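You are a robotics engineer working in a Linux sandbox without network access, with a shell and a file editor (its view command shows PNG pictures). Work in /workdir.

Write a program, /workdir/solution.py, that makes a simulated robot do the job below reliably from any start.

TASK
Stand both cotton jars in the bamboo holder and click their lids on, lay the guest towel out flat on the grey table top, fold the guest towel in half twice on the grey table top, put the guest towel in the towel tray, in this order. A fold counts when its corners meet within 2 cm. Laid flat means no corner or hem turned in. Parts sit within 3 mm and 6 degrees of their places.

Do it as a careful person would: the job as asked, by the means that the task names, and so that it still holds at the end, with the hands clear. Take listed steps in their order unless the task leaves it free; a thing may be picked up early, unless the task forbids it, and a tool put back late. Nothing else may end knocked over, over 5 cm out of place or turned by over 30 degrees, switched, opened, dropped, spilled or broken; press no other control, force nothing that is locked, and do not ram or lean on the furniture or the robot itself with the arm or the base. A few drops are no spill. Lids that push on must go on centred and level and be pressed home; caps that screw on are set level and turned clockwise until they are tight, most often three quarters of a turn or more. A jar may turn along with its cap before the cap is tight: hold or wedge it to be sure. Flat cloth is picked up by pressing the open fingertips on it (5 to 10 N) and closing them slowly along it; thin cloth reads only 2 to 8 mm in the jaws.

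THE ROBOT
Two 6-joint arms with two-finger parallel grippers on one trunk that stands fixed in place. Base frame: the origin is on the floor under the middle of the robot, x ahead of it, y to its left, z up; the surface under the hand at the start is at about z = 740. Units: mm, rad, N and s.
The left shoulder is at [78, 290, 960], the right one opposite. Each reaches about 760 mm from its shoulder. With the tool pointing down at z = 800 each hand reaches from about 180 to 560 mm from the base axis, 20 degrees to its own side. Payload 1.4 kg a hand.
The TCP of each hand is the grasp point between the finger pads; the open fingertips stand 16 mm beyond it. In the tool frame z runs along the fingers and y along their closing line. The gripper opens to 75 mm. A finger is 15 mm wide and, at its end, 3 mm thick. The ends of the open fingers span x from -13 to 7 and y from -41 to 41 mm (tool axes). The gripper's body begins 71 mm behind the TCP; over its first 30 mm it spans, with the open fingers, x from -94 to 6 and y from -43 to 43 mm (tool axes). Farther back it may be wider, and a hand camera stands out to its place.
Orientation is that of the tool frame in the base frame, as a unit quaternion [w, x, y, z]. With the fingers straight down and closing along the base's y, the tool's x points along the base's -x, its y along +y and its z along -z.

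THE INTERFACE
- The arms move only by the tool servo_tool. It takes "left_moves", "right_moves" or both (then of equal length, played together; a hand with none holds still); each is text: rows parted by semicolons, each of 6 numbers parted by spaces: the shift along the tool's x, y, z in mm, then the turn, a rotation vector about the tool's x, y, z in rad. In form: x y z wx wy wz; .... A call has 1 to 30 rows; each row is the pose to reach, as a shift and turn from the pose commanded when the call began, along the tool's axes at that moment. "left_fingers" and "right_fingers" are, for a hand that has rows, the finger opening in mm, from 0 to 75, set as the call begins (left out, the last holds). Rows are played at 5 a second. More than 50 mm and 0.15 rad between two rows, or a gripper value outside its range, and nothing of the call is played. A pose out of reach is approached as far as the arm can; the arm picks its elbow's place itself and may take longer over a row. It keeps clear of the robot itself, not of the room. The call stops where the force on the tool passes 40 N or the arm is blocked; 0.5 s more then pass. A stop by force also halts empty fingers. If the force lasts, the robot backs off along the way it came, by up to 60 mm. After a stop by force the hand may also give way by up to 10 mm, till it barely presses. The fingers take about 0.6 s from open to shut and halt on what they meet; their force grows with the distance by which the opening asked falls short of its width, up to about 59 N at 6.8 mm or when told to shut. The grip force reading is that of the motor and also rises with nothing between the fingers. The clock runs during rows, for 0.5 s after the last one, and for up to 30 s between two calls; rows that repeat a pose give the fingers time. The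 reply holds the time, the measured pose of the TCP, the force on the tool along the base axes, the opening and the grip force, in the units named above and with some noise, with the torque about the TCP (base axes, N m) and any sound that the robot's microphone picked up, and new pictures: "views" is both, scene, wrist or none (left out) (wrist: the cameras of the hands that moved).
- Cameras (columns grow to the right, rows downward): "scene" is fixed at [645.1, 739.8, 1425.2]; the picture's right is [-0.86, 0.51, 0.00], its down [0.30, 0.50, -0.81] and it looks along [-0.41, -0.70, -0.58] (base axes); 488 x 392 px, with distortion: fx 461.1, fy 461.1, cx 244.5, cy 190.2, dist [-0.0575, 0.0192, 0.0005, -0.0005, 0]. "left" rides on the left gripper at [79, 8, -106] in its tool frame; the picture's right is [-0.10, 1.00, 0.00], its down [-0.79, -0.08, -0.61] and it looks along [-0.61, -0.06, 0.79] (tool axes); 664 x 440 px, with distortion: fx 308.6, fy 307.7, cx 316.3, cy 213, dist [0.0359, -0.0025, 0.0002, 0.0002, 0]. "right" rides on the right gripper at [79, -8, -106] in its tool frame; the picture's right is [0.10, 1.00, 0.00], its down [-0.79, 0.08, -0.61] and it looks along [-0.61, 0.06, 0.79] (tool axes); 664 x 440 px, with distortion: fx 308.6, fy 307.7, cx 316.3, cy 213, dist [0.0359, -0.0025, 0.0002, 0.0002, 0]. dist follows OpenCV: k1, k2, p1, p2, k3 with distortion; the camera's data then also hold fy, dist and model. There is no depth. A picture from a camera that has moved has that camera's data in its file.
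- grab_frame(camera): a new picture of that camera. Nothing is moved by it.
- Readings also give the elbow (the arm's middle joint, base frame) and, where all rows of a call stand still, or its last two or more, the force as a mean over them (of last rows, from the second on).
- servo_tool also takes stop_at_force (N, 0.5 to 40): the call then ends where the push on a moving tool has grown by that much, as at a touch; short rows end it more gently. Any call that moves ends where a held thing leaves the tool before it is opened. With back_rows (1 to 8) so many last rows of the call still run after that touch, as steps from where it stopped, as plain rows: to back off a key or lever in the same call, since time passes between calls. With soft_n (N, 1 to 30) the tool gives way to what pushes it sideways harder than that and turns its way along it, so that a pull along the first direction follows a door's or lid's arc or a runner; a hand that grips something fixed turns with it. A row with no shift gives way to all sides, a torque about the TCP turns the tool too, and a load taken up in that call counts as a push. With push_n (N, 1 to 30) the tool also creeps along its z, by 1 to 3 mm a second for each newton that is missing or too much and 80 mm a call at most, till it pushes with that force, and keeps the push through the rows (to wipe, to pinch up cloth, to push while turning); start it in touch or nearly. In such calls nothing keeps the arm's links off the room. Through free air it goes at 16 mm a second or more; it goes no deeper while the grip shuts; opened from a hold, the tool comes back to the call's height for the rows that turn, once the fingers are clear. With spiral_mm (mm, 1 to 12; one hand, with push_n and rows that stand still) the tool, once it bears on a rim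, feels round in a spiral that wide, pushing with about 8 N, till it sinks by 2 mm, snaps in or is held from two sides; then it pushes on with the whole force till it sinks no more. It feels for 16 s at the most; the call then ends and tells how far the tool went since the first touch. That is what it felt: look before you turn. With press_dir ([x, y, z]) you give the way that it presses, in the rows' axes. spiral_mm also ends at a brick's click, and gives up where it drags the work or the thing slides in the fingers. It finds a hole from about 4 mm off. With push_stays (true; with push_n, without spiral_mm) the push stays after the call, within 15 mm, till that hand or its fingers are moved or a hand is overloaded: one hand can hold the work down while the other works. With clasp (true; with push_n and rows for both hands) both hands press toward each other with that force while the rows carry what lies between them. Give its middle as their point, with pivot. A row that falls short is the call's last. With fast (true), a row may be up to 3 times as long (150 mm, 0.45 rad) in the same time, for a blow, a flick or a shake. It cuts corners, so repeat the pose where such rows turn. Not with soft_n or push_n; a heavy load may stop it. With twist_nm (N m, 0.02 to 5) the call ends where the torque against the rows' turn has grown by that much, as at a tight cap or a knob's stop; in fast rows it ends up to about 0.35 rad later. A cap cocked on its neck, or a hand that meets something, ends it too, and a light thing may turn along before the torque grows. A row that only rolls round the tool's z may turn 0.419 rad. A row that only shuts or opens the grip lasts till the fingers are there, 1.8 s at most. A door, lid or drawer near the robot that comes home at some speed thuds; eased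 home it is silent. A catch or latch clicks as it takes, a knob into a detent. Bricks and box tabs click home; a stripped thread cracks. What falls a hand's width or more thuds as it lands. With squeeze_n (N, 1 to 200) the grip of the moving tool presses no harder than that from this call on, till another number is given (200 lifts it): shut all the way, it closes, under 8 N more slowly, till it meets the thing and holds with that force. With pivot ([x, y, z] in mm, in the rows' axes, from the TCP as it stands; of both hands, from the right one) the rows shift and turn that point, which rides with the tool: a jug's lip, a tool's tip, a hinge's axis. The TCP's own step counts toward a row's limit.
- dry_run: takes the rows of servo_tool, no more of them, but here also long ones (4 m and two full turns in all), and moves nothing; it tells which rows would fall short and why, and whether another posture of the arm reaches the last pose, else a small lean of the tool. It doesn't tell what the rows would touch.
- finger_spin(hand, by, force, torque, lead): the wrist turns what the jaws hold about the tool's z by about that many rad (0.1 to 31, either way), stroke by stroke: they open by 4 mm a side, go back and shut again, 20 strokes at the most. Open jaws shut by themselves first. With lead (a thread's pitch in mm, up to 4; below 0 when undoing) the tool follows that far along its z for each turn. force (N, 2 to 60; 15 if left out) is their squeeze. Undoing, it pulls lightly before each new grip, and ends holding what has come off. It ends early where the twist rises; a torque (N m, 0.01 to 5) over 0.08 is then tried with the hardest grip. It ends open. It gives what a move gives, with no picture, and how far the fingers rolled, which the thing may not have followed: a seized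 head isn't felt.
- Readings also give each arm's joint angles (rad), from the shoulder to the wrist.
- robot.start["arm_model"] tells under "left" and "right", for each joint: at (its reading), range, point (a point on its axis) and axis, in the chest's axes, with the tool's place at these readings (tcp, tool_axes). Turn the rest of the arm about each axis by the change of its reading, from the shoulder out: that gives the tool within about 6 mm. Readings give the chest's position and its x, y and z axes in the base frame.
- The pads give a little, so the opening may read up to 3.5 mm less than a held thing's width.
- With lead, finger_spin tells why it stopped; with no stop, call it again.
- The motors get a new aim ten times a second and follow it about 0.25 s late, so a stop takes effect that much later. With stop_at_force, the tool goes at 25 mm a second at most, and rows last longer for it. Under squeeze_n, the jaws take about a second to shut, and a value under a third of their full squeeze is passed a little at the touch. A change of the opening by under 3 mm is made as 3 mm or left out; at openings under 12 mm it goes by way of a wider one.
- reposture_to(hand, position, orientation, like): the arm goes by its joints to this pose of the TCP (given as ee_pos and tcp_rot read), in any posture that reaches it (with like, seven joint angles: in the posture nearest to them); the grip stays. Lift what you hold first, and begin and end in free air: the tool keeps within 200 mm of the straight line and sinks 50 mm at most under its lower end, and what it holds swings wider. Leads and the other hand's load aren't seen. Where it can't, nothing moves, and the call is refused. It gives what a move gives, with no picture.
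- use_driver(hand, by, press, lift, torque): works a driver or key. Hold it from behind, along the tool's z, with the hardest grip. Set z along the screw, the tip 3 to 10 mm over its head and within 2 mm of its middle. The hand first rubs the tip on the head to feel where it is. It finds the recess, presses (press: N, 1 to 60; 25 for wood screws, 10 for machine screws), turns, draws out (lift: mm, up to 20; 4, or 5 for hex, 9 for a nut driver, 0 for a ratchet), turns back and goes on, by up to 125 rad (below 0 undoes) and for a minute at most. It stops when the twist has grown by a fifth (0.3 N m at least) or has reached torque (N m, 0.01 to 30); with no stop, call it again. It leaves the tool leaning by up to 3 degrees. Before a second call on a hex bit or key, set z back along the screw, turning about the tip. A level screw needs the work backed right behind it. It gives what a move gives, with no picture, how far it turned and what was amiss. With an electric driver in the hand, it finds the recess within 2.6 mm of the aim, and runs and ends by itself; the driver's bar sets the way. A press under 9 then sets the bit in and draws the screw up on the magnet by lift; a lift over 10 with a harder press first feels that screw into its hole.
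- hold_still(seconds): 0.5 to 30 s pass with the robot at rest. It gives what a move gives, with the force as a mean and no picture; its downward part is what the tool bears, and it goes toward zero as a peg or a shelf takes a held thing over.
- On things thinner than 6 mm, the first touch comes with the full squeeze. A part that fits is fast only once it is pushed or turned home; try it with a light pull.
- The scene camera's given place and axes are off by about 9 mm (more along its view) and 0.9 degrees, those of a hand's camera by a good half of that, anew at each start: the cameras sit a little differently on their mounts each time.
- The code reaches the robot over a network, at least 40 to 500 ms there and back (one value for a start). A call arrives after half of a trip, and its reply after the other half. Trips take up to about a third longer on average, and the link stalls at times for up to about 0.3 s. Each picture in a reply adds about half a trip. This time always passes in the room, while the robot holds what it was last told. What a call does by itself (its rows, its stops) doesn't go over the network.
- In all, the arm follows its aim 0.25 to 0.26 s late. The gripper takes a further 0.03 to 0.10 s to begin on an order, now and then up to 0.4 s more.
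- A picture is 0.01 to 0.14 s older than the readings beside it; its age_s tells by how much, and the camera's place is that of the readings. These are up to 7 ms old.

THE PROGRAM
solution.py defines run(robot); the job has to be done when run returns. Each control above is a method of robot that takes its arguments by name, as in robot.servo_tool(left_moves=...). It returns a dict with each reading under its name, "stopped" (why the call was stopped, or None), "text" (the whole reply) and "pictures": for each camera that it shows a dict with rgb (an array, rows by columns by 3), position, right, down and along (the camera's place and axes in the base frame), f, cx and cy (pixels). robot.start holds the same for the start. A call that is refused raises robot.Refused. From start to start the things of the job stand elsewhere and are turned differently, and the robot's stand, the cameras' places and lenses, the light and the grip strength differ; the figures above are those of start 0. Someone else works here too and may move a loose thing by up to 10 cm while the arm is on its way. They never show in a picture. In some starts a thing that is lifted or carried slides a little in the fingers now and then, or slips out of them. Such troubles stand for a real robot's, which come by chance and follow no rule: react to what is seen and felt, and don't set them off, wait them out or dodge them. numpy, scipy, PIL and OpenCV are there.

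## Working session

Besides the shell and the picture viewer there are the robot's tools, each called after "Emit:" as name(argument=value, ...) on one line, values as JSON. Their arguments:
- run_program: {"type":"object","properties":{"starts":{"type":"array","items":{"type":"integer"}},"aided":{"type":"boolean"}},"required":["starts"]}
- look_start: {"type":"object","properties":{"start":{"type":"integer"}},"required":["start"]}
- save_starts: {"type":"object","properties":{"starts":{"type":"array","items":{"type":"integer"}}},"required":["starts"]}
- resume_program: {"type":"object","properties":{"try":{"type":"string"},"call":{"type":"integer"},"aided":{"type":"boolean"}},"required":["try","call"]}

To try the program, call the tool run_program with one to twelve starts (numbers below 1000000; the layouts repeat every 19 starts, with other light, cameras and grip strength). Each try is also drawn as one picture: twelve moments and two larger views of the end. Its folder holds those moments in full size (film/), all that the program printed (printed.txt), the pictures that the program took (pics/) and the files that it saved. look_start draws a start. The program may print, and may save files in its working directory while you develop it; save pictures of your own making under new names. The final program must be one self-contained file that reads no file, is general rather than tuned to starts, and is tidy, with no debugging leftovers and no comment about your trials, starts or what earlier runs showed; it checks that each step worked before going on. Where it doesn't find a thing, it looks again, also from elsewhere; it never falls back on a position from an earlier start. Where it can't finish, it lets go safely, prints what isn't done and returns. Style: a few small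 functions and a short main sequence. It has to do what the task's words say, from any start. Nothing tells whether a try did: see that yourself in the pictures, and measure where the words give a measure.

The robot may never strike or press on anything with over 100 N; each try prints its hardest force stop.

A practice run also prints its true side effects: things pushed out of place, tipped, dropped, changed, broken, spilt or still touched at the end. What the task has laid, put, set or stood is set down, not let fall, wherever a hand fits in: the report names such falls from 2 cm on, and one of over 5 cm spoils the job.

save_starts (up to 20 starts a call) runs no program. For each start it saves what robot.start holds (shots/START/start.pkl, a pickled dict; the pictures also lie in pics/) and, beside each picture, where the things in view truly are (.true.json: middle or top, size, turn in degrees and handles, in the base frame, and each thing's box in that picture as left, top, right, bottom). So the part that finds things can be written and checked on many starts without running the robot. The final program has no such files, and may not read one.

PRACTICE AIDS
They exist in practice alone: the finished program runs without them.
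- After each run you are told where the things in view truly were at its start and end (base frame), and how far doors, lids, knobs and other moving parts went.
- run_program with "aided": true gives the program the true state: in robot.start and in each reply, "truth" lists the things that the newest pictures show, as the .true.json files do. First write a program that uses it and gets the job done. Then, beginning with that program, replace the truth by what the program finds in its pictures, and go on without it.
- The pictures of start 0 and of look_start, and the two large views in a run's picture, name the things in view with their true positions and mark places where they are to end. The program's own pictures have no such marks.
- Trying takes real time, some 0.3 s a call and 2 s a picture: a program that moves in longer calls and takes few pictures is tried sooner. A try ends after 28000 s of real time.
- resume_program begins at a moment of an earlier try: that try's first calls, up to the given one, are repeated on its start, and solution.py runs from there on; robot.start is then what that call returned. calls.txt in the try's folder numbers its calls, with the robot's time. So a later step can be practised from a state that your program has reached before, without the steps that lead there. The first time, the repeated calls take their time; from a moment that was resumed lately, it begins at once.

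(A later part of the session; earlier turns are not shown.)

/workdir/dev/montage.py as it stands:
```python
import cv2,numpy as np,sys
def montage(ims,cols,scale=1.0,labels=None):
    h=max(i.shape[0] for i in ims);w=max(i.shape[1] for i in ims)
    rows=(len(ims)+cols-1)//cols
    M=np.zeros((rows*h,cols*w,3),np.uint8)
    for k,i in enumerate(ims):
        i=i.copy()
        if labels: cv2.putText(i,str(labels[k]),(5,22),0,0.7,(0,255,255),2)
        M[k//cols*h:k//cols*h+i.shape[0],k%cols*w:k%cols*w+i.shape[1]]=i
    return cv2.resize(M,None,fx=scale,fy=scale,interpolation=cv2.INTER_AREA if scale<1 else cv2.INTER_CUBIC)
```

Emit:
run_program(starts=[136,138,139,145,132,137,142,144,146,149,131,133], aided=true)

```text
start 136: the program ran to its end; ended at 1403 s after 503 calls; force stops 0; side effects: none; picture: runs/111_start136/film.png
truly, at the start (base frame, mm): bamboo holder middle [528.0, -135.0, 750.0], turned -165.0 degrees; cotton bud jar middle [588.0, 68.0, 775.0], turned 72.0 degrees; cotton pad jar middle [691.0, -86.0, 775.0], turned -125.0 degrees; bamboo lid middle [336.0, -29.0, 754.0], turned -161.0 degrees; bamboo lid middle [383.0, 39.0, 754.0], turned -58.0 degrees; guest towel middle [315.0, -297.0, 758.0], its own corners [[265.0, -260.0, 743.0], [259.0, -389.0, 743.0], [493.0, -296.0, 743.0], [232.0, -220.0, 779.0]], 31% lying open; grey table top top [380.0, -380.0, 740.0], turned -135.0 degrees; towel tray middle [9.0, -540.0, 752.0], turned -135.0 degrees
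truly, at the end (base frame, mm): bamboo holder middle [535.0, -137.0, 750.0], turned -165.0 degrees; cotton bud jar middle [576.0, -126.0, 783.0], turned 51.0 degrees; cotton pad jar middle [492.0, -148.0, 783.0], turned -144.0 degrees; bamboo lid middle [576.0, -126.0, 826.0], turned 172.0 degrees; bamboo lid middle [492.0, -148.0, 826.0], turned -85.0 degrees; guest towel middle [510.0, -261.0, 756.0], its own corners [[630.0, -426.0, 749.0], [627.0, -403.0, 743.0], [384.0, -141.0, 743.0], [325.0, -203.0, 746.0]], 35% lying open; grey table top top [380.0, -380.0, 740.0], turned -135.0 degrees; towel tray middle [5.0, -550.0, 752.0], turned -135.0 degrees
Not done: the towel ().
calls 504 clock 1402.5 real 2210

start 138: the program ran to its end; ended at 1214 s after 478 calls; force stops 0; side effects: none; picture: runs/111_start138/film.png
truly, at the start (base frame, mm): bamboo holder middle [599.0, 333.0, 750.0], turned 74.0 degrees; cotton bud jar middle [275.0, 384.0, 775.0], turned -85.0 degrees; cotton pad jar middle [381.0, 274.0, 775.0], turned 166.0 degrees; bamboo lid middle [194.0, 399.0, 754.0], turned -8.0 degrees; bamboo lid middle [254.0, 213.0, 754.0], turned 53.0 degrees; guest towel middle [418.0, 78.0, 758.0], its own corners [[357.0, 92.0, 743.0], [402.0, -33.0, 743.0], [576.0, 176.0, 743.0], [311.0, 115.0, 768.0]], 34% lying open; grey table top top [488.0, 50.0, 740.0], turned -90.0 degrees; tray top [338.0, -325.0, 746.0], turned -90.0 degrees; towel tray middle [338.0, -325.0, 752.0], turned -90.0 degrees
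truly, at the end (base frame, mm): bamboo holder middle [608.0, 342.0, 750.0], turned 73.0 degrees; cotton bud jar middle [594.0, 300.0, 783.0], turned -153.0 degrees; cotton pad jar middle [620.0, 382.0, 783.0], turned 178.0 degrees; bamboo lid middle [594.0, 300.0, 826.0], turned 40.0 degrees; bamboo lid middle [620.0, 382.0, 826.0], turned 145.0 degrees; guest towel middle [507.0, 58.0, 746.0], its own corners [[338.0, -113.0, 743.0], [536.0, -153.0, 748.0], [513.0, 219.0, 757.0], [443.0, 285.0, 743.0]], 74% lying open; grey table top top [488.0, 50.0, 740.0], turned -90.0 degrees; tray top [341.0, -328.0, 746.0], turned -89.0 degrees; towel tray middle [341.0, -328.0, 752.0], turned -89.0 degrees
Not done: the towel ().
calls 479 clock 1214.1 real 2114

start 139: the program ran to its end; ended at 1214 s after 456 calls; force stops 4, the hardest at 40 N; side effects: none; picture: runs/111_start139/film.png
truly, at the start (base frame, mm): bamboo holder middle [365.0, 491.0, 750.0], turned -101.0 degrees; cotton bud jar middle [275.0, 342.0, 775.0], turned 148.0 degrees; cotton pad jar middle [501.0, 341.0, 775.0], turned 32.0 degrees; bamboo lid middle [197.0, 539.0, 754.0], turned 78.0 degrees; bamboo lid middle [366.0, 319.0, 754.0], turned 154.0 degrees; guest towel middle [395.0, 82.0, 759.0], its own corners [[336.0, 62.0, 743.0], [441.0, -17.0, 743.0], [492.0, 230.0, 743.0], [284.0, 61.0, 779.0]], 31% lying open; grey table top top [488.0, 100.0, 740.0], turned -90.0 degrees; tray top [338.0, -275.0, 746.0], turned -90.0 degrees; towel tray middle [338.0, -275.0, 752.0], turned -90.0 degrees
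truly, at the end (base frame, mm): bamboo holder middle [365.0, 491.0, 750.0], turned -101.0 degrees; cotton bud jar middle [374.0, 532.0, 783.0], turned 173.0 degrees; cotton pad jar middle [357.0, 448.0, 783.0], turned 53.0 degrees; bamboo lid middle [357.0, 448.0, 826.0], turned 60.0 degrees; bamboo lid middle [374.0, 532.0, 826.0], turned -174.0 degrees; guest towel middle [369.0, -271.0, 758.0], its own corners [[478.0, -310.0, 762.0], [474.0, -309.0, 786.0], [477.0, -311.0, 749.0], [478.0, -306.0, 754.0]], 26% lying open; grey table top top [488.0, 100.0, 740.0], turned -90.0 degrees; tray top [341.0, -279.0, 746.0], turned -89.0 degrees; towel tray middle [341.0, -279.0, 752.0], turned -89.0 degrees
The job is done.
calls 457 clock 1214.2 real 1858

start 145: the program ran to its end; ended at 1203 s after 484 calls; force stops 0; side effects: none; picture: runs/111_start145/film.png
truly, at the start (base frame, mm): bamboo holder middle [433.0, 368.0, 750.0], turned 116.0 degrees; cotton bud jar middle [630.0, 295.0, 775.0], turned 174.0 degrees; cotton pad jar middle [303.0, 414.0, 775.0], turned -124.0 degrees; bamboo lid middle [572.0, 474.0, 754.0], turned -154.0 degrees; bamboo lid middle [431.0, 574.0, 754.0], turned -116.0 degrees; guest towel middle [392.0, 48.0, 758.0], its own corners [[335.0, 53.0, 743.0], [379.0, -61.0, 743.0], [552.0, 129.0, 743.0], [283.0, 95.0, 768.0]], 33% lying open; grey table top top [538.0, 50.0, 740.0], turned -90.0 degrees; tray top [388.0, -325.0, 746.0], turned -90.0 degrees; towel tray middle [388.0, -325.0, 752.0], turned -90.0 degrees
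truly, at the end (base frame, mm): bamboo holder middle [433.0, 378.0, 750.0], turned 114.0 degrees; cotton bud jar middle [415.0, 418.0, 783.0], turned -168.0 degrees; cotton pad jar middle [451.0, 340.0, 783.0], turned -146.0 degrees; bamboo lid middle [415.0, 418.0, 826.0], turned -155.0 degrees; bamboo lid middle [451.0, 340.0, 826.0], turned -150.0 degrees; guest towel middle [559.0, -2.0, 750.0], its own corners [[437.0, -100.0, 743.0], [506.0, 186.0, 743.0], [429.0, 53.0, 743.0], [592.0, -94.0, 748.0]], 46% lying open; grey table top top [538.0, 50.0, 740.0], turned -90.0 degrees; tray top [389.0, -331.0, 746.0], turned -90.0 degrees; towel tray middle [389.0, -331.0, 752.0], turned -90.0 degrees
Not done: the towel ().
calls 485 clock 1202.7 real 2090

start 132: the program ran to its end; ended at 1306 s after 495 calls; force stops 1, the hardest at 40 N; side effects: none; picture: runs/111_start132/film.png
truly, at the start (base frame, mm): bamboo holder middle [494.0, 511.0, 750.0], turned 144.0 degrees; cotton bud jar middle [327.0, 457.0, 775.0], turned -162.0 degrees; cotton pad jar middle [286.0, 268.0, 775.0], turned 21.0 degrees; bamboo lid middle [227.0, 420.0, 754.0], turned -130.0 degrees; bamboo lid middle [268.0, 571.0, 754.0], turned 47.0 degrees; guest towel middle [385.0, 127.0, 758.0], its own corners [[336.0, 100.0, 743.0], [436.0, 29.0, 743.0], [477.0, 271.0, 743.0], [287.0, 108.0, 776.0]], 32% lying open; grey table top top [488.0, 100.0, 740.0], turned -90.0 degrees; tray top [338.0, -275.0, 746.0], turned -90.0 degrees; towel tray middle [338.0, -275.0, 752.0], turned -90.0 degrees
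truly, at the end (base frame, mm): bamboo holder middle [493.0, 511.0, 750.0], turned 144.0 degrees; cotton bud jar middle [528.0, 485.0, 783.0], turned -171.0 degrees; cotton pad jar middle [457.0, 536.0, 783.0], turned 72.0 degrees; bamboo lid middle [457.0, 536.0, 826.0], turned 162.0 degrees; bamboo lid middle [528.0, 485.0, 826.0], turned 15.0 degrees; guest towel middle [370.0, -281.0, 758.0], its own corners [[479.0, -323.0, 762.0], [476.0, -321.0, 783.0], [477.0, -323.0, 749.0], [478.0, -321.0, 756.0]], 26% lying open; grey table top top [488.0, 100.0, 740.0], turned -90.0 degrees; tray top [342.0, -279.0, 746.0], turned -90.0 degrees; towel tray middle [342.0, -279.0, 752.0], turned -90.0 degrees
The job is done.
calls 496 clock 1305.7 real 2149

start 137: the program ran to its end; ended at 741 s after 301 calls; force stops 0; side effects: none; picture: runs/111_start137/film.png
truly, at the start (base frame, mm): bamboo holder middle [536.0, 234.0, 750.0], turned 49.0 degrees; cotton bud jar middle [436.0, 80.0, 775.0], turned -23.0 degrees; cotton pad jar middle [416.0, -7.0, 775.0], turned 83.0 degrees; bamboo lid middle [277.0, 77.0, 754.0], turned -22.0 degrees; bamboo lid middle [291.0, 166.0, 754.0], turned 78.0 degrees; guest towel middle [448.0, -186.0, 758.0], its own corners [[393.0, -193.0, 743.0], [462.0, -296.0, 743.0], [579.0, -62.0, 743.0], [335.0, -179.0, 771.0]], 32% lying open; grey table top top [538.0, -200.0, 740.0], turned -90.0 degrees; tray top [388.0, -575.0, 746.0], turned -90.0 degrees
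truly, at the end (base frame, mm): bamboo holder middle [535.0, 234.0, 750.0], turned 49.0 degrees; cotton bud jar middle [563.0, 266.0, 783.0], turned 3.0 degrees; cotton pad jar middle [507.0, 202.0, 783.0], turned 111.0 degrees; bamboo lid middle [563.0, 266.0, 826.0], turned 34.0 degrees; bamboo lid middle [507.0, 202.0, 826.0], turned 96.0 degrees; guest towel middle [426.0, -578.0, 758.0], its own corners [[528.0, -626.0, 755.0], [529.0, -630.0, 749.0], [524.0, -627.0, 786.0], [529.0, -628.0, 761.0]], 26% lying open; grey table top top [538.0, -200.0, 740.0], turned -90.0 degrees; tray top [391.0, -573.0, 746.0], turned -88.0 degrees; towel tray middle [391.0, -573.0, 752.0], turned -88.0 degrees
The job is done.
calls 302 clock 741.3 real 1219

start 142: the program ran to its end; ended at 1291 s after 557 calls; force stops 0; side effects: none; picture: runs/111_start142/film.png
truly, at the start (base frame, mm): bamboo holder middle [525.0, 292.0, 750.0], turned -91.0 degrees; cotton bud jar middle [339.0, 170.0, 775.0], turned 154.0 degrees; cotton pad jar middle [630.0, 260.0, 775.0], turned 59.0 degrees; bamboo lid middle [412.0, 359.0, 754.0], turned -68.0 degrees; bamboo lid middle [436.0, 237.0, 754.0], turned -45.0 degrees; guest towel middle [453.0, -78.0, 759.0], its own corners [[406.0, -113.0, 743.0], [519.0, -169.0, 743.0], [523.0, 89.0, 743.0], [333.0, -101.0, 762.0]], 35% lying open; grey table top top [588.0, -50.0, 740.0], turned -90.0 degrees; tray top [438.0, -425.0, 746.0], turned -90.0 degrees
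truly, at the end (base frame, mm): bamboo holder middle [528.0, 301.0, 750.0], turned -87.0 degrees; cotton bud jar middle [525.0, 343.0, 783.0], turned -139.0 degrees; cotton pad jar middle [530.0, 257.0, 783.0], turned 56.0 degrees; bamboo lid middle [525.0, 343.0, 826.0], turned -68.0 degrees; bamboo lid middle [530.0, 257.0, 826.0], turned -42.0 degrees; guest towel middle [477.0, -425.0, 758.0], its own corners [[586.0, -464.0, 761.0], [582.0, -465.0, 771.0], [585.0, -465.0, 749.0], [586.0, -465.0, 755.0]], 26% lying open; grey table top top [588.0, -50.0, 740.0], turned -90.0 degrees; tray top [447.0, -425.0, 746.0], turned -87.0 degrees; towel tray middle [447.0, -425.0, 752.0], turned -87.0 degrees
The job is done.
calls 558 clock 1291.2 real 2088

start 144: the program ran to its end; ended at 1324 s after 506 calls; force stops 3, the hardest at 40 N; side effects: none; picture: runs/111_start144/film.png
truly, at the start (base frame, mm): bamboo holder middle [607.0, 335.0, 750.0], turned 56.0 degrees; cotton bud jar middle [273.0, 422.0, 775.0], turned -51.0 degrees; cotton pad jar middle [416.0, 393.0, 775.0], turned -167.0 degrees; bamboo lid middle [342.0, 190.0, 754.0], turned -106.0 degrees; bamboo lid middle [313.0, 319.0, 754.0], turned -6.0 degrees; guest towel middle [460.0, -5.0, 759.0], its own corners [[412.0, -36.0, 743.0], [526.0, -90.0, 743.0], [503.0, 169.0, 743.0], [350.0, -48.0, 770.0]], 31% lying open; grey table top top [538.0, 0.0, 740.0], turned -90.0 degrees; tray top [388.0, -375.0, 746.0], turned -90.0 degrees; towel tray middle [388.0, -375.0, 752.0], turned -90.0 degrees
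truly, at the end (base frame, mm): bamboo holder middle [611.0, 343.0, 750.0], turned 56.0 degrees; cotton bud jar middle [587.0, 307.0, 783.0], turned -113.0 degrees; cotton pad jar middle [635.0, 378.0, 783.0], turned -178.0 degrees; bamboo lid middle [635.0, 378.0, 826.0], turned -60.0 degrees; bamboo lid middle [587.0, 307.0, 826.0], turned -57.0 degrees; guest towel middle [421.0, -371.0, 758.0], its own corners [[534.0, -394.0, 761.0], [531.0, -400.0, 780.0], [534.0, -400.0, 749.0], [534.0, -398.0, 755.0]], 26% lying open; grey table top top [538.0, 0.0, 740.0], turned -90.0 degrees; tray top [396.0, -374.0, 746.0], turned -86.0 degrees; towel tray middle [396.0, -374.0, 752.0], turned -86.0 degrees
The job is done.
calls 507 clock 1323.9 real 1928

start 146: the program ran to its end; ended at 698 s after 254 calls; force stops 0; side effects: none; picture: runs/111_start146/film.png
truly, at the start (base frame, mm): bamboo holder middle [537.0, 235.0, 750.0], turned 77.0 degrees; cotton bud jar middle [445.0, 381.0, 775.0], turned -2.0 degrees; cotton pad jar middle [394.0, 156.0, 775.0], turned -144.0 degrees; bamboo lid middle [290.0, 52.0, 754.0], turned 165.0 degrees; bamboo lid middle [236.0, 148.0, 754.0], turned -130.0 degrees; guest towel middle [436.0, -98.0, 758.0], its own corners [[379.0, -95.0, 743.0], [422.0, -212.0, 743.0], [588.0, 24.0, 743.0], [330.0, -61.0, 778.0]], 36% lying open; grey table top top [538.0, -100.0, 740.0], turned -90.0 degrees; tray top [388.0, -475.0, 746.0], turned -90.0 degrees
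truly, at the end (base frame, mm): bamboo holder middle [540.0, 246.0, 750.0], turned 77.0 degrees; cotton bud jar middle [530.0, 203.0, 783.0], turned -26.0 degrees; cotton pad jar middle [550.0, 287.0, 783.0], turned -126.0 degrees; bamboo lid middle [550.0, 287.0, 826.0], turned -138.0 degrees; bamboo lid middle [530.0, 203.0, 826.0], turned -59.0 degrees; guest towel middle [419.0, -481.0, 758.0], its own corners [[523.0, -528.0, 749.0], [523.0, -525.0, 754.0], [524.0, -526.0, 760.0], [523.0, -524.0, 786.0]], 26% lying open; grey table top top [538.0, -100.0, 740.0], turned -90.0 degrees; tray top [386.0, -472.0, 746.0], turned -89.0 degrees; towel tray middle [386.0, -472.0, 752.0], turned -89.0 degrees
The job is done.
calls 255 clock 698.1 real 994

start 149: the program ran to its end; ended at 816 s after 315 calls; force stops 0; side effects: none; picture: runs/111_start149/film.png
truly, at the start (base frame, mm): bamboo holder middle [714.0, 41.0, 750.0], turned -174.0 degrees; cotton bud jar middle [523.0, 13.0, 775.0], turned 166.0 degrees; cotton pad jar middle [363.0, 129.0, 775.0], turned -152.0 degrees; bamboo lid middle [268.0, 195.0, 754.0], turned -102.0 degrees; bamboo lid middle [394.0, -55.0, 754.0], turned 27.0 degrees; guest towel middle [489.0, -247.0, 759.0], its own corners [[423.0, -239.0, 743.0], [491.0, -357.0, 743.0], [631.0, -153.0, 743.0], [375.0, -214.0, 770.0]], 31% lying open; grey table top top [588.0, -250.0, 740.0], turned -90.0 degrees; tray top [438.0, -625.0, 746.0], turned -90.0 degrees
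truly, at the end (base frame, mm): bamboo holder middle [713.0, 50.0, 750.0], turned -172.0 degrees; cotton bud jar middle [755.0, 56.0, 783.0], turned 168.0 degrees; cotton pad jar middle [671.0, 43.0, 783.0], turned -147.0 degrees; bamboo lid middle [671.0, 43.0, 826.0], turned -54.0 degrees; bamboo lid middle [755.0, 56.0, 826.0], turned 61.0 degrees; guest towel middle [469.0, -616.0, 758.0], its own corners [[578.0, -653.0, 759.0], [573.0, -657.0, 777.0], [578.0, -664.0, 749.0], [578.0, -659.0, 753.0]], 26% lying open; grey table top top [588.0, -250.0, 740.0], turned -90.0 degrees; tray top [441.0, -623.0, 746.0], turned -89.0 degrees; towel tray middle [441.0, -623.0, 752.0], turned -89.0 degrees
The job is done.
calls 316 clock 815.4 real 1254

start 131: the program ran to its end; ended at 1003 s after 422 calls; force stops 1, the hardest at 40 N; side effects: none; picture: runs/111_start131/film.png
truly, at the start (base frame, mm): bamboo holder middle [502.0, 500.0, 750.0], turned -74.0 degrees; cotton bud jar middle [475.0, 239.0, 775.0], turned 97.0 degrees; cotton pad jar middle [337.0, 282.0, 775.0], turned 61.0 degrees; bamboo lid middle [599.0, 256.0, 754.0], turned -35.0 degrees; bamboo lid middle [280.0, 175.0, 754.0], turned -79.0 degrees; guest towel middle [404.0, 33.0, 758.0], its own corners [[347.0, 11.0, 743.0], [436.0, -78.0, 743.0], [520.0, 171.0, 743.0], [295.0, 40.0, 780.0]], 35% lying open; grey table top top [538.0, 0.0, 740.0], turned -90.0 degrees; tray top [388.0, -375.0, 746.0], turned -90.0 degrees; towel tray middle [388.0, -375.0, 752.0], turned -90.0 degrees
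truly, at the end (base frame, mm): bamboo holder middle [502.0, 500.0, 750.0], turned -74.0 degrees; cotton bud jar middle [491.0, 541.0, 783.0], turned 135.0 degrees; cotton pad jar middle [513.0, 458.0, 783.0], turned 122.0 degrees; bamboo lid middle [491.0, 541.0, 826.0], turned -1.0 degrees; bamboo lid middle [513.0, 458.0, 826.0], turned 0.0 degrees; guest towel middle [422.0, -378.0, 758.0], its own corners [[520.0, -428.0, 780.0], [529.0, -425.0, 759.0], [529.0, -421.0, 753.0], [525.0, -424.0, 749.0]], 27% lying open; grey table top top [538.0, 0.0, 740.0], turned -90.0 degrees; tray top [391.0, -373.0, 746.0], turned -88.0 degrees; towel tray middle [391.0, -373.0, 752.0], turned -88.0 degrees
The job is done.
calls 423 clock 1002.9 real 1697

start 133: the program ran to its end; ended at 772 s after 293 calls; force stops 1, the hardest at 40 N; side effects: none; picture: runs/111_start133/film.png
truly, at the start (base frame, mm): bamboo holder middle [527.0, 192.0, 750.0], turned -112.0 degrees; cotton bud jar middle [230.0, 400.0, 775.0], turned 92.0 degrees; cotton pad jar middle [349.0, 171.0, 775.0], turned 56.0 degrees; bamboo lid middle [243.0, 314.0, 754.0], turned -116.0 degrees; bamboo lid middle [349.0, 297.0, 754.0], turned -87.0 degrees; guest towel middle [405.0, -76.0, 758.0], its own corners [[349.0, -105.0, 743.0], [450.0, -182.0, 743.0], [497.0, 75.0, 743.0], [314.0, -78.0, 775.0]], 33% lying open; grey table top top [538.0, -100.0, 740.0], turned -90.0 degrees; tray top [388.0, -475.0, 746.0], turned -90.0 degrees
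truly, at the end (base frame, mm): bamboo holder middle [532.0, 199.0, 750.0], turned -113.0 degrees; cotton bud jar middle [515.0, 159.0, 783.0], turned 135.0 degrees; cotton pad jar middle [548.0, 238.0, 783.0], turned 70.0 degrees; bamboo lid middle [515.0, 159.0, 826.0], turned 148.0 degrees; bamboo lid middle [548.0, 238.0, 826.0], turned -95.0 degrees; guest towel middle [409.0, -468.0, 761.0], its own corners [[526.0, -494.0, 758.0], [480.0, -517.0, 758.0], [526.0, -484.0, 754.0], [526.0, -490.0, 749.0]], 26% lying open; grey table top top [538.0, -100.0, 740.0], turned -90.0 degrees; tray top [389.0, -474.0, 746.0], turned -88.0 degrees; towel tray middle [389.0, -474.0, 752.0], turned -88.0 degrees
The job is done.
calls 294 clock 772.3 real 1164
```

```bash
cd /workdir; for d in runs/111_*; do echo "== $d"; grep -E "ROUND|FOLD|APART|TRAY|square|beyond|SUCCESS|berth|no drag|no second|RELAY|DROPPED|slid " $d/dbg.txt | sed -E 's/ hem .*//; s/ REL \[\[.*\]\] / /; s/APART ([0-9]+)[.0-9]* .*/A\1/; s/ROUND [0-9]+ share /r/; s/^\[[0-9]+\] //; s/ open [0-9.]+//' | tr '\n' '|' | cut -c1-1100; echo; done
```

```text
== runs/111_start131
r0.34|r0.58|r0.44|r0.88|r1.01|r1.01|FOLD1|A21|r0.52|r0.52|r0.56|r0.49|r0.88|r1.02|FOLD1|A13|A1|FOLD2|A19|A10|berth 0.0 325 [ 457.4 -231.6]|slid [ 3.   7.3 -4.1] |slid [ 0.1  3.8 -1.4] |TRAY|square 44.2 short 22 8 long 7 11 diag 18 14|A8|A7|slid [ 1.5 -3.1  1.5] |beyond 4.8 middle [ -3.8 -38.3] short 9 5 long 4 6 diag 11 4|SUCCESS|

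== runs/111_start132
slid [ 4.5  4.3 -0.2] |r0.31|r0.51|r0.47|r0.51|r0.89|r0.93|r1.02|FOLD1|A19|r0.53|r0.62|r0.57|r0.59|r0.50|r0.40|r0.60|r1.01|FOLD1|A11|A2|FOLD2|A11|A6|berth 0.0 325 [ 419.6 -261.5]|slid [ 4.4  3.7 -3.7] |TRAY|square 41.9 short 16 5 long 7 4 diag 9 12|A3|A2|slid [ 1.3 -4.   2.1] |beyond 4.7 middle [ -2.5 -31.5] short 3 3 long 2 2 diag 2 2|SUCCESS|slid [-3.2 -2.1  0.2] |

== runs/111_start133
slid [-3.5 -2.1 -0.4] |r0.32|r0.53|r0.80|r0.95|r0.92|r1.03|FOLD1|A15|A1|FOLD2|A5|A27|berth 0.0 325 [ 474.9 -386.6]|slid [ 2.2  4.4 -3.8] |TRAY|square 67.0 short 60 14 long 72 4 diag 14 58|A7|A28|slid [ 1.3 -1.1  1.9] |beyond -4.3 middle [  7.1 -30.8] short 51 6 long 57 4 diag 10 53|SUCCESS|slid [ 8.  -2.4 -1.3] |

== runs/111_start136
DROPPED 21.5 {'stopped in row 5 (right hand)': 'the held thing left the tool; the commanded pose is now the measured one'}|DROPPED 24.2 {'stopped in row 6 (right hand)': 'the held thing left the tool; the commanded pose is now the measured one'}|slid [3.  1.7 0.6] |slid [-3.2  3.8  1.7] |r0.30|r0.49|r0.89|r1.02|r0.52|r0.50|r0.47|r0.69|r0.98|r1.01|FOLD1|A9|A1|FOLD2|A27|slid [11.  -5.  -0.7] |slid [-8.6 -4.7  0.5] |

== runs/111_start137
r0.31|r0.49|r0.43|r0.55|r1.01|r1.01|r1.00|FOLD1|A16|A1|FOLD2|A13|A1|berth 0.0 325 [ 430.6 -437.6]|slid [ 2.1 12.8 -4.6] |slid [ 1.4  3.5 -2. ] |TRAY|square 47.0 short 13 18 long 2 4 diag 15 16|A5|A3|slid [ 2.2 -3.8  1.8] |beyond 0.8 middle [ -7.8 -34.6] short 4 5 long 6 2 diag 4 2|SUCCESS|

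== runs/111_start138
RELAY lid left [-20.   21.7  -3.5] [328.6 283.4 740. ]|RELAY lid left [-30.    7.   84.9] [321.  421.3 740. ]|slid [ 2.6  1.  -0.3] |slid [-3.1 -0.2  2.8] |r0.33|r0.49|r0.50|r0.42|r0.97|r1.03|FOLD1|A11|A2|FOLD2|A22|berth 0.0 325 [ 465.3 -269.6]|slid [ 7.4  1.9 -1.5] |TRAY|square 50.0 short 28 5 long 8 25 diag 30 8|slid [-1.9  1.   2.7] |beyond -3.1 middle [ -2.8 -34.8] short 17 4 long 7 19 diag 22 3|r0.36|r0.55|r0.59|slid [ 9.7 -6.6 -0.4] |slid [-2.4 -1.4  0.8] |

== runs/111_start139
slid [ 4.5  4.4 -0.6] |r0.29|r0.59|r0.43|r0.90|r1.02|FOLD1|A11|A1|FOLD2|A9|A9|berth 0.0 325 [ 420.2 -227.2]|slid [ 6.2  4.2 -2.8] |TRAY|square 46.2 short 17 6 long 9 13 diag 17 6|A9|A4|slid [ 1.1 -1.1  1.9] |beyond 11.9 middle [ -1.4 -44.4] short 9 5 long 9 8 diag 6 4|r0.58|r1.01|FOLD1|A11|A2|FOLD2|A11|A9|berth 0.0 325 [ 415.3 -233.8]|slid [ 4.8  5.1 -2.9] |TRAY|square 33.5 short 17 5 long 13 3 diag 4 17|A2|A6|slid [-0.7 -1.9  2.2] |beyond 7.6 middle [  7.3 -31.6] short 3 5 long 4 4 diag 1 4|SUCCESS|slid [-3.9 -1.5  0.7] |

== runs/111_start142
slid [-5.4  4.7  5.5] |r0.34|r0.45|r0.44|r0.61|r0.83|r1.03|FOLD1|A13|A0|FOLD2|A22|berth 0.0 325 [ 448.6 -340. ]|slid [-1.1  4.4 -2.1] |TRAY|square 45.4 short 22 9 long 8 10 diag 19 14|A12|A6|slid [ 2.2 -8.   2.5] |beyond 0.5 middle [ -4.2 -35.3] short 11 4 long 6 9 diag 13 4|r0.48|r0.38|r0.84|r0.48|r0.83|r1.03|r1.03|FOLD1|A11|A2|FOLD2|A8|A2|berth 0.0 325 [ 434.5 -340.2]|slid [ 0.9  3.1 -3. ] |TRAY|square 36.2 short 14 6 long 8 2 diag 6 14|A4|A6|slid [ 1.6 -4.1  1.6] |beyond -3.3 middle [ -4.9 -31.1] short 4 1 long 3 1 diag 1 4|SUCCESS|slid [ 8.7 -2.6  4.2] |

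== runs/111_start144
slid [-2.5 -4.9 -0.3] |r0.31|r0.55|r0.98|r1.01|FOLD1|A12|A2|FOLD2|A12|A3|berth 0.0 325 [ 448.1 -264.6]|slid [ 4.8  1.8 -2.9] |TRAY|square 30.2 short 17 6 long 12 3 diag 6 16|A4|A7|slid [-0.  -4.   2.2] |beyond 9.3 middle [  6.4 -31.4] short 4 5 long 5 2 diag 3 4|r0.69|r0.56|r0.56|r0.58|r0.65|r1.01|FOLD1|A11|A2|FOLD2|A13|A1|berth 0.0 325 [ 450.  -257.6]|slid [ 2.5  5.9 -3.9] |TRAY|square 37.2 short 18 5 long 10 4 diag 9 15|A5|A4|slid [ 0.3 -4.3  1.7] |beyond 6.5 middle [  2.1 -28.1] short 7 2 long 3 4 diag 6 4|SUCCESS|slid [10.8  1.8  0.1] |

== runs/111_start145
slid [ 4.6  5.7 -0.7] |slid [-6.7  7.2 -1.1] |r0.32|r0.49|r0.59|r0.51|r0.82|r0.89|r0.89|r1.02|FOLD1|A13|A3|FOLD2|A65|r0.39|r0.38|r0.60|r0.84|r1.02|FOLD1|A12|A12|FOLD2|A79|r0.29|slid [-4.5  0.7 -0.1] |

== runs/111_start146
slid [-9.1 -1.5 -0.2] |r0.35|r0.53|r0.86|r1.01|FOLD1|A9|A2|FOLD2|A10|A1|berth 0.0 325 [ 513.9 -379.1]|slid [ 4.7  0.2 -1.9] |TRAY|square 52.6 short 11 13 long 4 2 diag 13 10|A2|A0|slid [2.4 1.4 1.4] |beyond 3.8 middle [-12.4 -35.5] short 3 2 long 1 4 diag 2 1|SUCCESS|slid [ 9.9 -0.5 -0.6] |

== runs/111_start149
slid [-3.8 -2.   0.2] |r0.29|r0.53|r0.67|r1.00|r1.02|FOLD1|A12|A1|FOLD2|A16|A5|berth 0.0 325 [ 413.  -299.8]|slid [ 5.  14.9 -3.4] |slid [ 2.6  0.8 -1.1] |TRAY|square 32.7 short 18 6 long 12 6 diag 13 15|A7|A16|slid [ 2.6 -3.8  1.2] |beyond -0.1 middle [  3.4 -30.2] short 6 5 long 9 6 diag 11 5|SUCCESS|slid [2.3 9.  2.3] |
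```

```bash
cd /workdir; for d in runs/111_*; do echo "== $d"; grep -A8 "FOLD2" $d/dbg.txt | grep -E "box|APART" | sed -E 's/box \[\[.*\]\] \[/[/' | cut -c1-190; done; echo; grep -B22 -A3 "FOLD2" runs/111_start145/dbg.txt | grep -E "aim|lifted|stage|again|over|JAM" | cut -c1-200; ls runs/111_start133 | tr '\n' ' '; sed -n 1,60p dev/lg.py
```

```text
== runs/111_start131
[354] [220.3 161.2] fill 0.94 REL [[-5,-2,22],[0,18,11],[-4,11,7],[0,0,3]] short 21 12 long 8 5 diag 13 18 open 0.27
[357] APART 19.608671 [[22, 18], [4, 12], [5, 11], [5, 11]]
[359] APART 10.511898 [[20, 4], [16, -3], [19, -7], [19, -7]]
== runs/111_start132
[427] [218.8 157.8] fill 0.95 REL [[3,12,16],[1,1,24],[0,0,3],[0,6,9]] short 11 6 long 1 7 diag 12 5 open 0.27
[430] APART 11.597413 [[14, 10], [2, 11], [3, 10], [3, 10]]
[432] APART 6.041523 [[14, 2], [13, -2], [14, -3], [16, -4]]
== runs/111_start133
[220] [203.4 167.6] fill 0.88 REL [[-9,15,14],[0,-57,14],[-2,11,8],[0,0,3]] short 73 11 long 68 17 diag 8 57 open 0.24
[223] APART 5.147815 [[-4, 28], [-3, 25], [-2, 24], [-2, 24]]
[225] APART 27.721832 [[28, 6], [7, -11], [8, -12], [8, -12]]
== runs/111_start136
[442] [211.2 159.7] fill 0.95 REL [[10,-10,29],[14,10,11],[7,4,8],[0,0,3]] short 20 8 long 9 14 diag 14 17 open 0.27
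[445] APART 27.82984 [[30, 10], [3, 2], [4, 1], [4, 1]]
== runs/111_start137
[229] [216.8 155.7] fill 0.95 REL [[-5,16,8],[0,0,3],[-7,6,22],[1,16,13]] short 17 13 long 9 6 diag 10 16 open 0.27
[232] APART 13.509256 [[16, 12], [5, 4], [5, 4], [5, 4]]
[235] APART 1.5811388 [[6, 4], [6, 4], [7, 3], [7, 3]]
== runs/111_start138
[295] [214.2 168. ] fill 0.93 REL [[7,-14,25],[4,10,12],[-5,5,7],[0,0,3]] short 24 7 long 10 16 diag 22 11 open 0.27
[298] APART 22.505554 [[24, 14], [2, 14], [3, 13], [3, 13]]
== runs/111_start139
[226] [209.9 160.8] fill 0.95 REL [[-1,-3,23],[5,5,13],[-6,6,9],[0,0,3]] short 10 8 long 11 3 diag 10 7 open 0.27
[229] APART 9.300538 [[12, 14], [5, 8], [6, 7], [6, 7]]
[231] APART 9.513149 [[8, 4], [9, -5], [9, -5], [9, -5]]
[386] [211.6 161. ] fill 0.96 REL [[-2,10,16],[0,-2,25],[0,0,3],[-4,6,8]] short 12 7 long 2 4 diag 10 9 open 0.27
[389] APART 11.768602 [[16, 10], [5, 13], [6, 12], [6, 12]]
[391] APART 9.617692 [[14, 4], [10, -5], [10, -5], [12, -6]]
== runs/111_start142
[249] [215. 157.] fill 0.96 REL [[-8,-5,33],[5,15,12],[-3,10,8],[0,0,3]] short 24 10 long 9 9 diag 16 16 open 0.27
[252] APART 22.327114 [[22, 16], [3, 3], [3, 3], [3, 3]]
[485] [215.2 156.1] fill 0.96 REL [[2,8,15],[-1,-2,26],[0,0,3],[2,6,9]] short 10 6 long 2 2 diag 8 9 open 0.26
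[488] APART 8.746428 [[14, 12], [7, 8], [7, 8], [7, 8]]
[490] APART 2.9154758 [[8, 2], [9, 0], [9, 0], [9, 0]]
== runs/111_start144
[188] [218.2 156. ] fill 0.95 REL [[-2,13,13],[0,-1,21],[0,0,3],[-5,8,8]] short 14 9 long 1 6 diag 13 10 open 0.27
[191] APART 12.509996 [[16, 8], [3, 9], [3, 9], [3, 9]]
[193] APART 3.535534 [[12, 4], [12, 1], [13, 0], [13, 0]]
[437] [217.6 160. ] fill 0.93 REL [[-2,9,15],[3,-2,26],[0,0,3],[-2,4,8]] short 12 4 long 4 5 diag 9 8 open 0.27
[440] APART 13.416408 [[16, 10], [5, 16], [5, 16], [17, 10]]
[442] APART 1.5811388 [[18, -4], [17, -6], [17, -6], [17, -6]]
== runs/111_start145
[270] [211.2 156.6] fill 0.95 REL [[-3,-3,28],[-1,9,14],[-6,10,9],[0,0,3]] short 12 12 long 5 4 diag 13 9 open 0.26
[273] APART 65.83692 [[26, 68], [2, 7], [3, 6], [3, 6]]
[420] [212. 156.] fill 0.94 REL [[-7,6,8],[0,0,3],[-11,-12,35],[-6,11,16]] short 9 24 long 16 5 diag 18 13 open 0.27
[423] APART 79.577 [[42, 80], [1, 12], [2, 11], [2, 11]]
== runs/111_start146
[182] [218.2 158.8] fill 0.95 REL [[0,0,3],[-6,11,8],[-3,15,13],[-3,2,23]] short 13 13 long 5 4 diag 15 9 open 0.27
[185] APART 10.793516 [[16, 10], [5, 7], [5, 7], [5, 7]]
[187] APART 1.5811388 [[14, 0], [14, 1], [15, 0], [15, 0]]
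== runs/111_start149
[235] [215.  156.5] fill 0.95 REL [[-13,10,12],[-6,1,17],[0,0,3],[-5,7,5]] short 11 9 long 6 9 diag 16 6 open 0.27
[238] APART 16.27882 [[12, 10], [3, 18], [7, 11], [14, 6]]
[240] APART 5.5226803 [[14, 2], [8, 1], [9, 0], [9, 0]]

[232] again left [489.5 233.3] [-1.5 -0.5]
[232] again right [ 508.3 -178.6] [ 7.  -7.6]
[233] stage [[504,-171,752],[462,-163,803],[451,247,804],[491,237,744]] 0.51 l[452,233,801] r[464,-150,801]
[234] again left [489.9 234.8] [-2.1  1.6]
[234] again right [ 515.5 -171.3] [2.4 6.4]
[235] over [[507,-172,745],[488,-157,760],[481,251,759],[501,237,743]] 0.52 l[481,238,756] r[490,-143,758]
[253] aim right [ 3.2 13.1] corner [ 511.2 -185.5]
[259] lifted right tilt 11 rest 1 op 4.4 [[501,-155,768],[503,-153,776],[494,241,752],[501,231,744]] 0.5 r[461,-152,768]
[260] stage 4.2 [[507,-150,964],[508,-142,973],[500,138,752],[507,128,744]] 0.36 r[466,-148,970]
[261] again right [502.3 115.9] [-19.6  -4.7]
[262] stage 4.2 [[510,1,878],[511,8,884],[500,138,752],[507,128,744]] 0.29 r[467,2,882]
[263] again right [506.4 135.6] [-2.9  1.4]
[264] stage 4.2 [[507,55,820],[509,61,826],[500,138,752],[507,129,744]] 0.28 r[464,58,827]
[265] again right [505.  138.4] [-0.3  0.5]
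[266] over 4.0 [[504,142,771],[505,149,769],[502,163,751],[509,154,743]] 0.26 r[464,143,765] lean 30
[382] again left [488.9 241.2] [2.2 3.5]
[382] again right [ 482.8 -171. ] [-0.   2.4]
[383] stage [[448,252,802],[486,241,746],[474,-171,750],[426,-160,805]] 0.53 l[447,240,801] r[429,-144,802]
[384] again left [485.4 239. ] [-1.7  1.5]
[384] again right [ 480.4 -171.1] [1.8 4.3]
[385] over [[476,254,758],[496,241,744],[473,-170,752],[456,-160,759]] 0.51 l[476,243,757] r[459,-144,755]
[403] aim right [1.5 5.9] corner [ 475.6 -175.9]
[409] lifted right tilt 15 rest 1 op 4.2 [[489,232,749],[496,225,745],[459,-169,761],[470,-153,782]] 0.49 r[430,-144,768]
[410] stage 4.2 [[487,140,749],[494,134,745],[472,-148,969],[476,-133,983]] 0.35 r[433,-133,970]
[411] again right [487.3 118.4] [-21.1  -3.9]
[412] stage 4.2 [[487,140,749],[494,134,745],[486,-7,882],[491,10,893]] 0.26 r[447,10,881]
[413] again right [492.1 139.3] False
[414] stage 4.2 [[487,140,749],[494,134,745],[487,41,827],[493,59,837]] 0.26 r[447,61,826]
[415] again right [492.1 139.3] [-0.8  3.1]
[416] over 4.4 [[490,167,748],[497,161,743],[483,123,768],[489,147,778]] 0.28 r[448,145,764] lean 24
calls.txt corners.pkl dbg.txt film film.png log.pkl pics printed.txt solution.py state.pkl top_086.png top_098.png top_121.png top_138.png top_150.png top_161.png top_173.png top_193.png top_220.png top_252.png top_259.png top_278.png import pickle,glob,os,cv2,numpy as np,sys
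sys.path.insert(0,'/workdir/dev')
from montage import montage
def link(folder):
    """names the picture files in a log"""
    f=folder+'/log.pkl';L=pickle.load(open(f,'rb'));todo=[p for _,_,r in L for p in (r.get('pictures') or {}).values() if 'file' not in p]
    if todo:
        S={int(cv2.imread(g)[::7,::7].sum()):os.path.basename(g) for g in glob.glob(folder+'/pics/*.png')}
        for p in todo: p['file']=S.get(p['sum'])
        pickle.dump(L,open(f,'wb'))
    return L
def rgb(folder,p): return cv2.imread(folder+'/pics/'+p['file'])[...,::-1].copy()
if __name__=='__main__':
    cols=int(sys.argv[1]);sc=float(sys.argv[2]);ims=[];lab=[]
    for a in sys.argv[3:]:
        run,idx=a.split('=',1);F='/workdir/runs/'+run;L=link(F)
        P=[(i,c,p) for i,(_,_,r) in enumerate(L) for c,p in (r.get('pictures') or {}).items()]
        for i,c,p in P:
            if eval(idx or '1'): ims.append(rgb(F,p)[...,::-1]);lab.append('%s:%d%s'%(run.split('start')[-1],i,c[0]))
    cv2.imwrite('/workdir/tmp/v.png',montage(ims,cols,sc,lab))
```

```bash
cd /workdir; grep -B14 -A3 "FOLD2" runs/111_start133/dbg.txt | cut -c1-200; echo; awk '/ROUND 3/{f=1} f{print; n++} n>22{exit}' runs/111_start136/dbg.txt | cut -c1-200
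```

```text
[193] seen 2 views [[511,-258,746],[517,-243,754],[533,159,750],[535,148,743]] 0.51
[193] box [[536.0, 163.0], [519.0, -275.0], [380.0, 169.0], [364.0, -269.0]] [438.9 155.6] fill 0.89 REL [[-24,-406,6],[-18,-391,14],[-2,11,10],[0,0,3]] short 16 11 long 402 407 diag 418 392 open 0.51
[196] APART 15.182226 [[30, 4], [15, 9], [16, 8], [16, 8]]
[199] APART 1.5811388 [[6, 2], [6, 4], [6, 4], [6, 4]]
[202] aim right [ 2.3 12. ] corner [ 519.2 -275.4]
[207] JAM 3 stopped in row 3 (right hand): the force on the tool passed its limit 
[209] lifted right tilt 20 rest 3 op 3.1 [[500,-262,752],[507,-251,748],[532,146,750],[534,135,743]] 0.49 r[471,-242,765]
[210] stage 2.8 [[509,-247,965],[515,-245,961],[528,49,750],[531,38,743]] 0.36 r[474,-233,967]
[211] again right [530.6  23.3] False
[212] stage 2.2 [[516,-124,881],[539,-47,780],[528,49,750],[531,38,743]] 0.3 r[483,-108,879]
[213] again right [530.6  23.3] [-18.9   2.1]
[214] stage 2.2 [[517,-20,807],[525,-30,761],[528,49,750],[531,38,743]] 0.29 r[484,-32,824]
[215] again right [529.2  42.3] [ 0.8 -1.3]
[216] over 2.2 [[526,58,758],[534,-12,754],[530,56,749],[534,45,743]] 0.24 r[491,46,763] lean 18
[218] FOLD2
[220] seen 2 views [[528,56,754],[537,-16,754],[535,52,748],[537,41,743]] 0.24
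[220] CORNER [555.8, 52.5] [[-0.011, -1.0], [-1.0, 0.011]]
[220] box [[388.0, 54.0], [556.0, 53.0], [386.0, -149.0], [554.0, -151.0]] [203.4 167.6] fill 0.88 REL [[-9,15,14],[0,-57,14],[-2,11,8],[0,0,3]] short 73 11 long 68 17 diag 8 57 open 0.24

[226] ROUND 3 share 1.02 hem [[260.0, -78.0], [333.0, -492.0]]
[228] aim left [ 0.5 -0.9] corner [259.9 -78.3]
[228] aim right [ 0.5 -0.7] corner [ 333.1 -492.4]
[232] lifted left tilt 5 rest 1 op 2.8 right tilt 5 rest 0 op 2.8 [[547,-27,743],[279,-82,764],[349,-484,767],[619,-432,748]] 0.95 l[282,-89,765] r[349,-474,766]
[233] stage [[453,-45,743],[267,-90,903],[336,-488,904],[525,-443,748]] 0.67 l[267,-92,904] r[333,-479,903]
[234] again left [448.1 -47.1] [ 1.4 -4.6]
[234] again right [ 527.8 -454.1] [1.7 1.2]
[235] stage [[458,-42,743],[412,-50,803],[474,-444,804],[517,-444,748]] 0.52 l[415,-53,803] r[472,-435,802]
[236] again left [452.9 -47.7] [-4.2 -5. ]
[236] again right [ 526.3 -452.7] False
[236] station 1.6 [ 445. -250.] 10.0
[239] released [[458,-42,743],[446,-39,756],[518,-436,749],[518,-444,743]] 0.52
[244] seen 3 views [[458,-42,743],[446,-39,756],[518,-436,749],[518,-444,743]] 0.52
[244] sides [421.1 432.2 145.1 149.1] share 0.52 [[457.0, -32.0], [523.0, -448.0], [313.0, -49.0], [377.0, -476.0]]
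[244] box [[456.0, -27.0], [525.0, -453.0], [301.0, -51.0], [370.0, -478.0]] [432.2 156.5] fill 0.92 REL [[0,0,3],[-11,3,16],[60,-394,9],[60,-402,3]] short 11 8 long 403 406 diag 398 411 open 0.52
[244] ROUND 0 share 0.52 hem False
[249] lifted left tilt 12 rest 3 op 5.8 right tilt 0 rest 4 op 5.8 [[442,-57,759],[426,-63,764],[510,-425,792],[512,-437,763]] 0.45 l[429,-67,768] r[486,-423,765]
[252] taut 373.2 [5.5, 5.5] [[217,-112,1036],[206,-109,1051],[280,-485,1086],[281,-499,1059]] 0.22 l[205,-105,1057] r[260,-474,1055]
[255] released [[579,-42,743],[555,-35,746],[635,-426,759],[641,-429,744]] 0.5
[260] seen 3 views [[579,-42,743],[555,-35,746],[635,-426,759],[641,-429,744]] 0.5
[260] box [[580.0, -10.0], [650.0, -430.0], [426.0, -35.0], [495.0, -456.0]] [426.2 156.7] fill 0.89 REL [[0,0,3],[-23,7,6],[56,-384,19],[62,-387,4]] short 24 7 long 399 392 diag 388 403 open 0.50
[260] ROUND 1 share 0.50 hem False
[265] lifted right tilt 6 rest 3 op 7.8 [[581,-51,743],[559,-45,747],[624,-451,753],[628,-451,743]] 0.48 r[526,-416,762]
```

```bash
cd /workdir; grep -h -B2 "FOLD2" runs/111_*/dbg.txt runs/103_*/dbg.txt | grep over | awk '{printf "%s ", $3}'; echo; ls dev/ tmp/*.py | tr '\n' ' ' | cut -c1-1500; grep -l "corners.pkl" dev/*.py tmp/*.py; python3 dev/lg.py 2 1 "111_start145=i in (273,423)" "111_start133=i in (223,255)"
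```

```text
4.5 4.1 2.2 3.8 4.2 4.3 4.2 3.9 3.9 4.0 3.5 3.8 4.0 4.4 4.7 3.8 2.3 2.7 4.5 4.1 3.8 3.8 4.4 3.1 3.1 4.3 3.9 4.1 3.3 3.1 3.4 4.4 4.3 3.4 4.0 3.9 4.0 
tmp/cset.py tmp/cur.py tmp/cv.py tmp/m.py tmp/p3_bak.py tmp/r1.py tmp/r2.py tmp/r3.py tmp/r4.py tmp/r5.py tmp/r6.py tmp/t1.py tmp/t10.py tmp/t11.py tmp/t12.py tmp/t13.py tmp/t14.py tmp/t15.py tmp/t2.py tmp/t20.py tmp/t21.py tmp/t22.py tmp/t23.py tmp/t3.py tmp/t4.py tmp/t40.py tmp/t41.py tmp/t42.py tmp/t43.py tmp/t5.py tmp/t50.py tmp/t51.py tmp/t52.py tmp/t53.py tmp/t53b.py tmp/t6.py tmp/t60.py tmp/t61.py tmp/t62.py tmp/t63.py tmp/t64.py tmp/t7.py tmp/t70.py tmp/t71.py tmp/t72.py tmp/t73.py tmp/t74.py tmp/t75.py tmp/t76.py tmp/t7b.py tmp/t7c.py tmp/t8.py tmp/t80.py tmp/t81.py tmp/t82.py tmp/t83.py tmp/t84.py tmp/t9.py tmp/t90.py tmp/t91.py tmp/t92.py tmp/t93.py tmp/t94.py tmp/t95.py  dev/: base.py both.sh build.sh cal.py cal0.py calls.py cam.py closeset.py collect.py e1.py e10.py e11.py e12.py e13.py e14.py e15.py e16.py e17.py e18.py e19.py e2.py e20.py e21.py e22.py e23.py e24.py e25.py e3.py e30.py e31.py e32.py e33.py e34.py e35.py e36.py e37.py e38.py e39.py e4.py e40.py e41.py e42.py e43.py e44.py e45.py e46.py e47.py e48.py e49.py e5.py e50.py e51.py e6.py e7.py e8.py e9.py edge.py errfit.py f2.py fitdims.py fitset.py forces.py gripfit.py kin0.py lay.py lay2.py lay3.py lay4.py lg.py lib8.py logwrap.py mkstate.py mock.py mock2.py mock3.py montage.py p6_old.py pair.sh phase.py phase2.py replay.py show.py showlog.py snaps.py stack.py sum.py three.sh tops.py tr.py trayv.py truepose.py truepose2.py tsurvey.py vw.py x1.py x2.py x3.py x4.py x5.py 
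dev/logwrap.py
tmp/cset.py
tmp/cur.py
```

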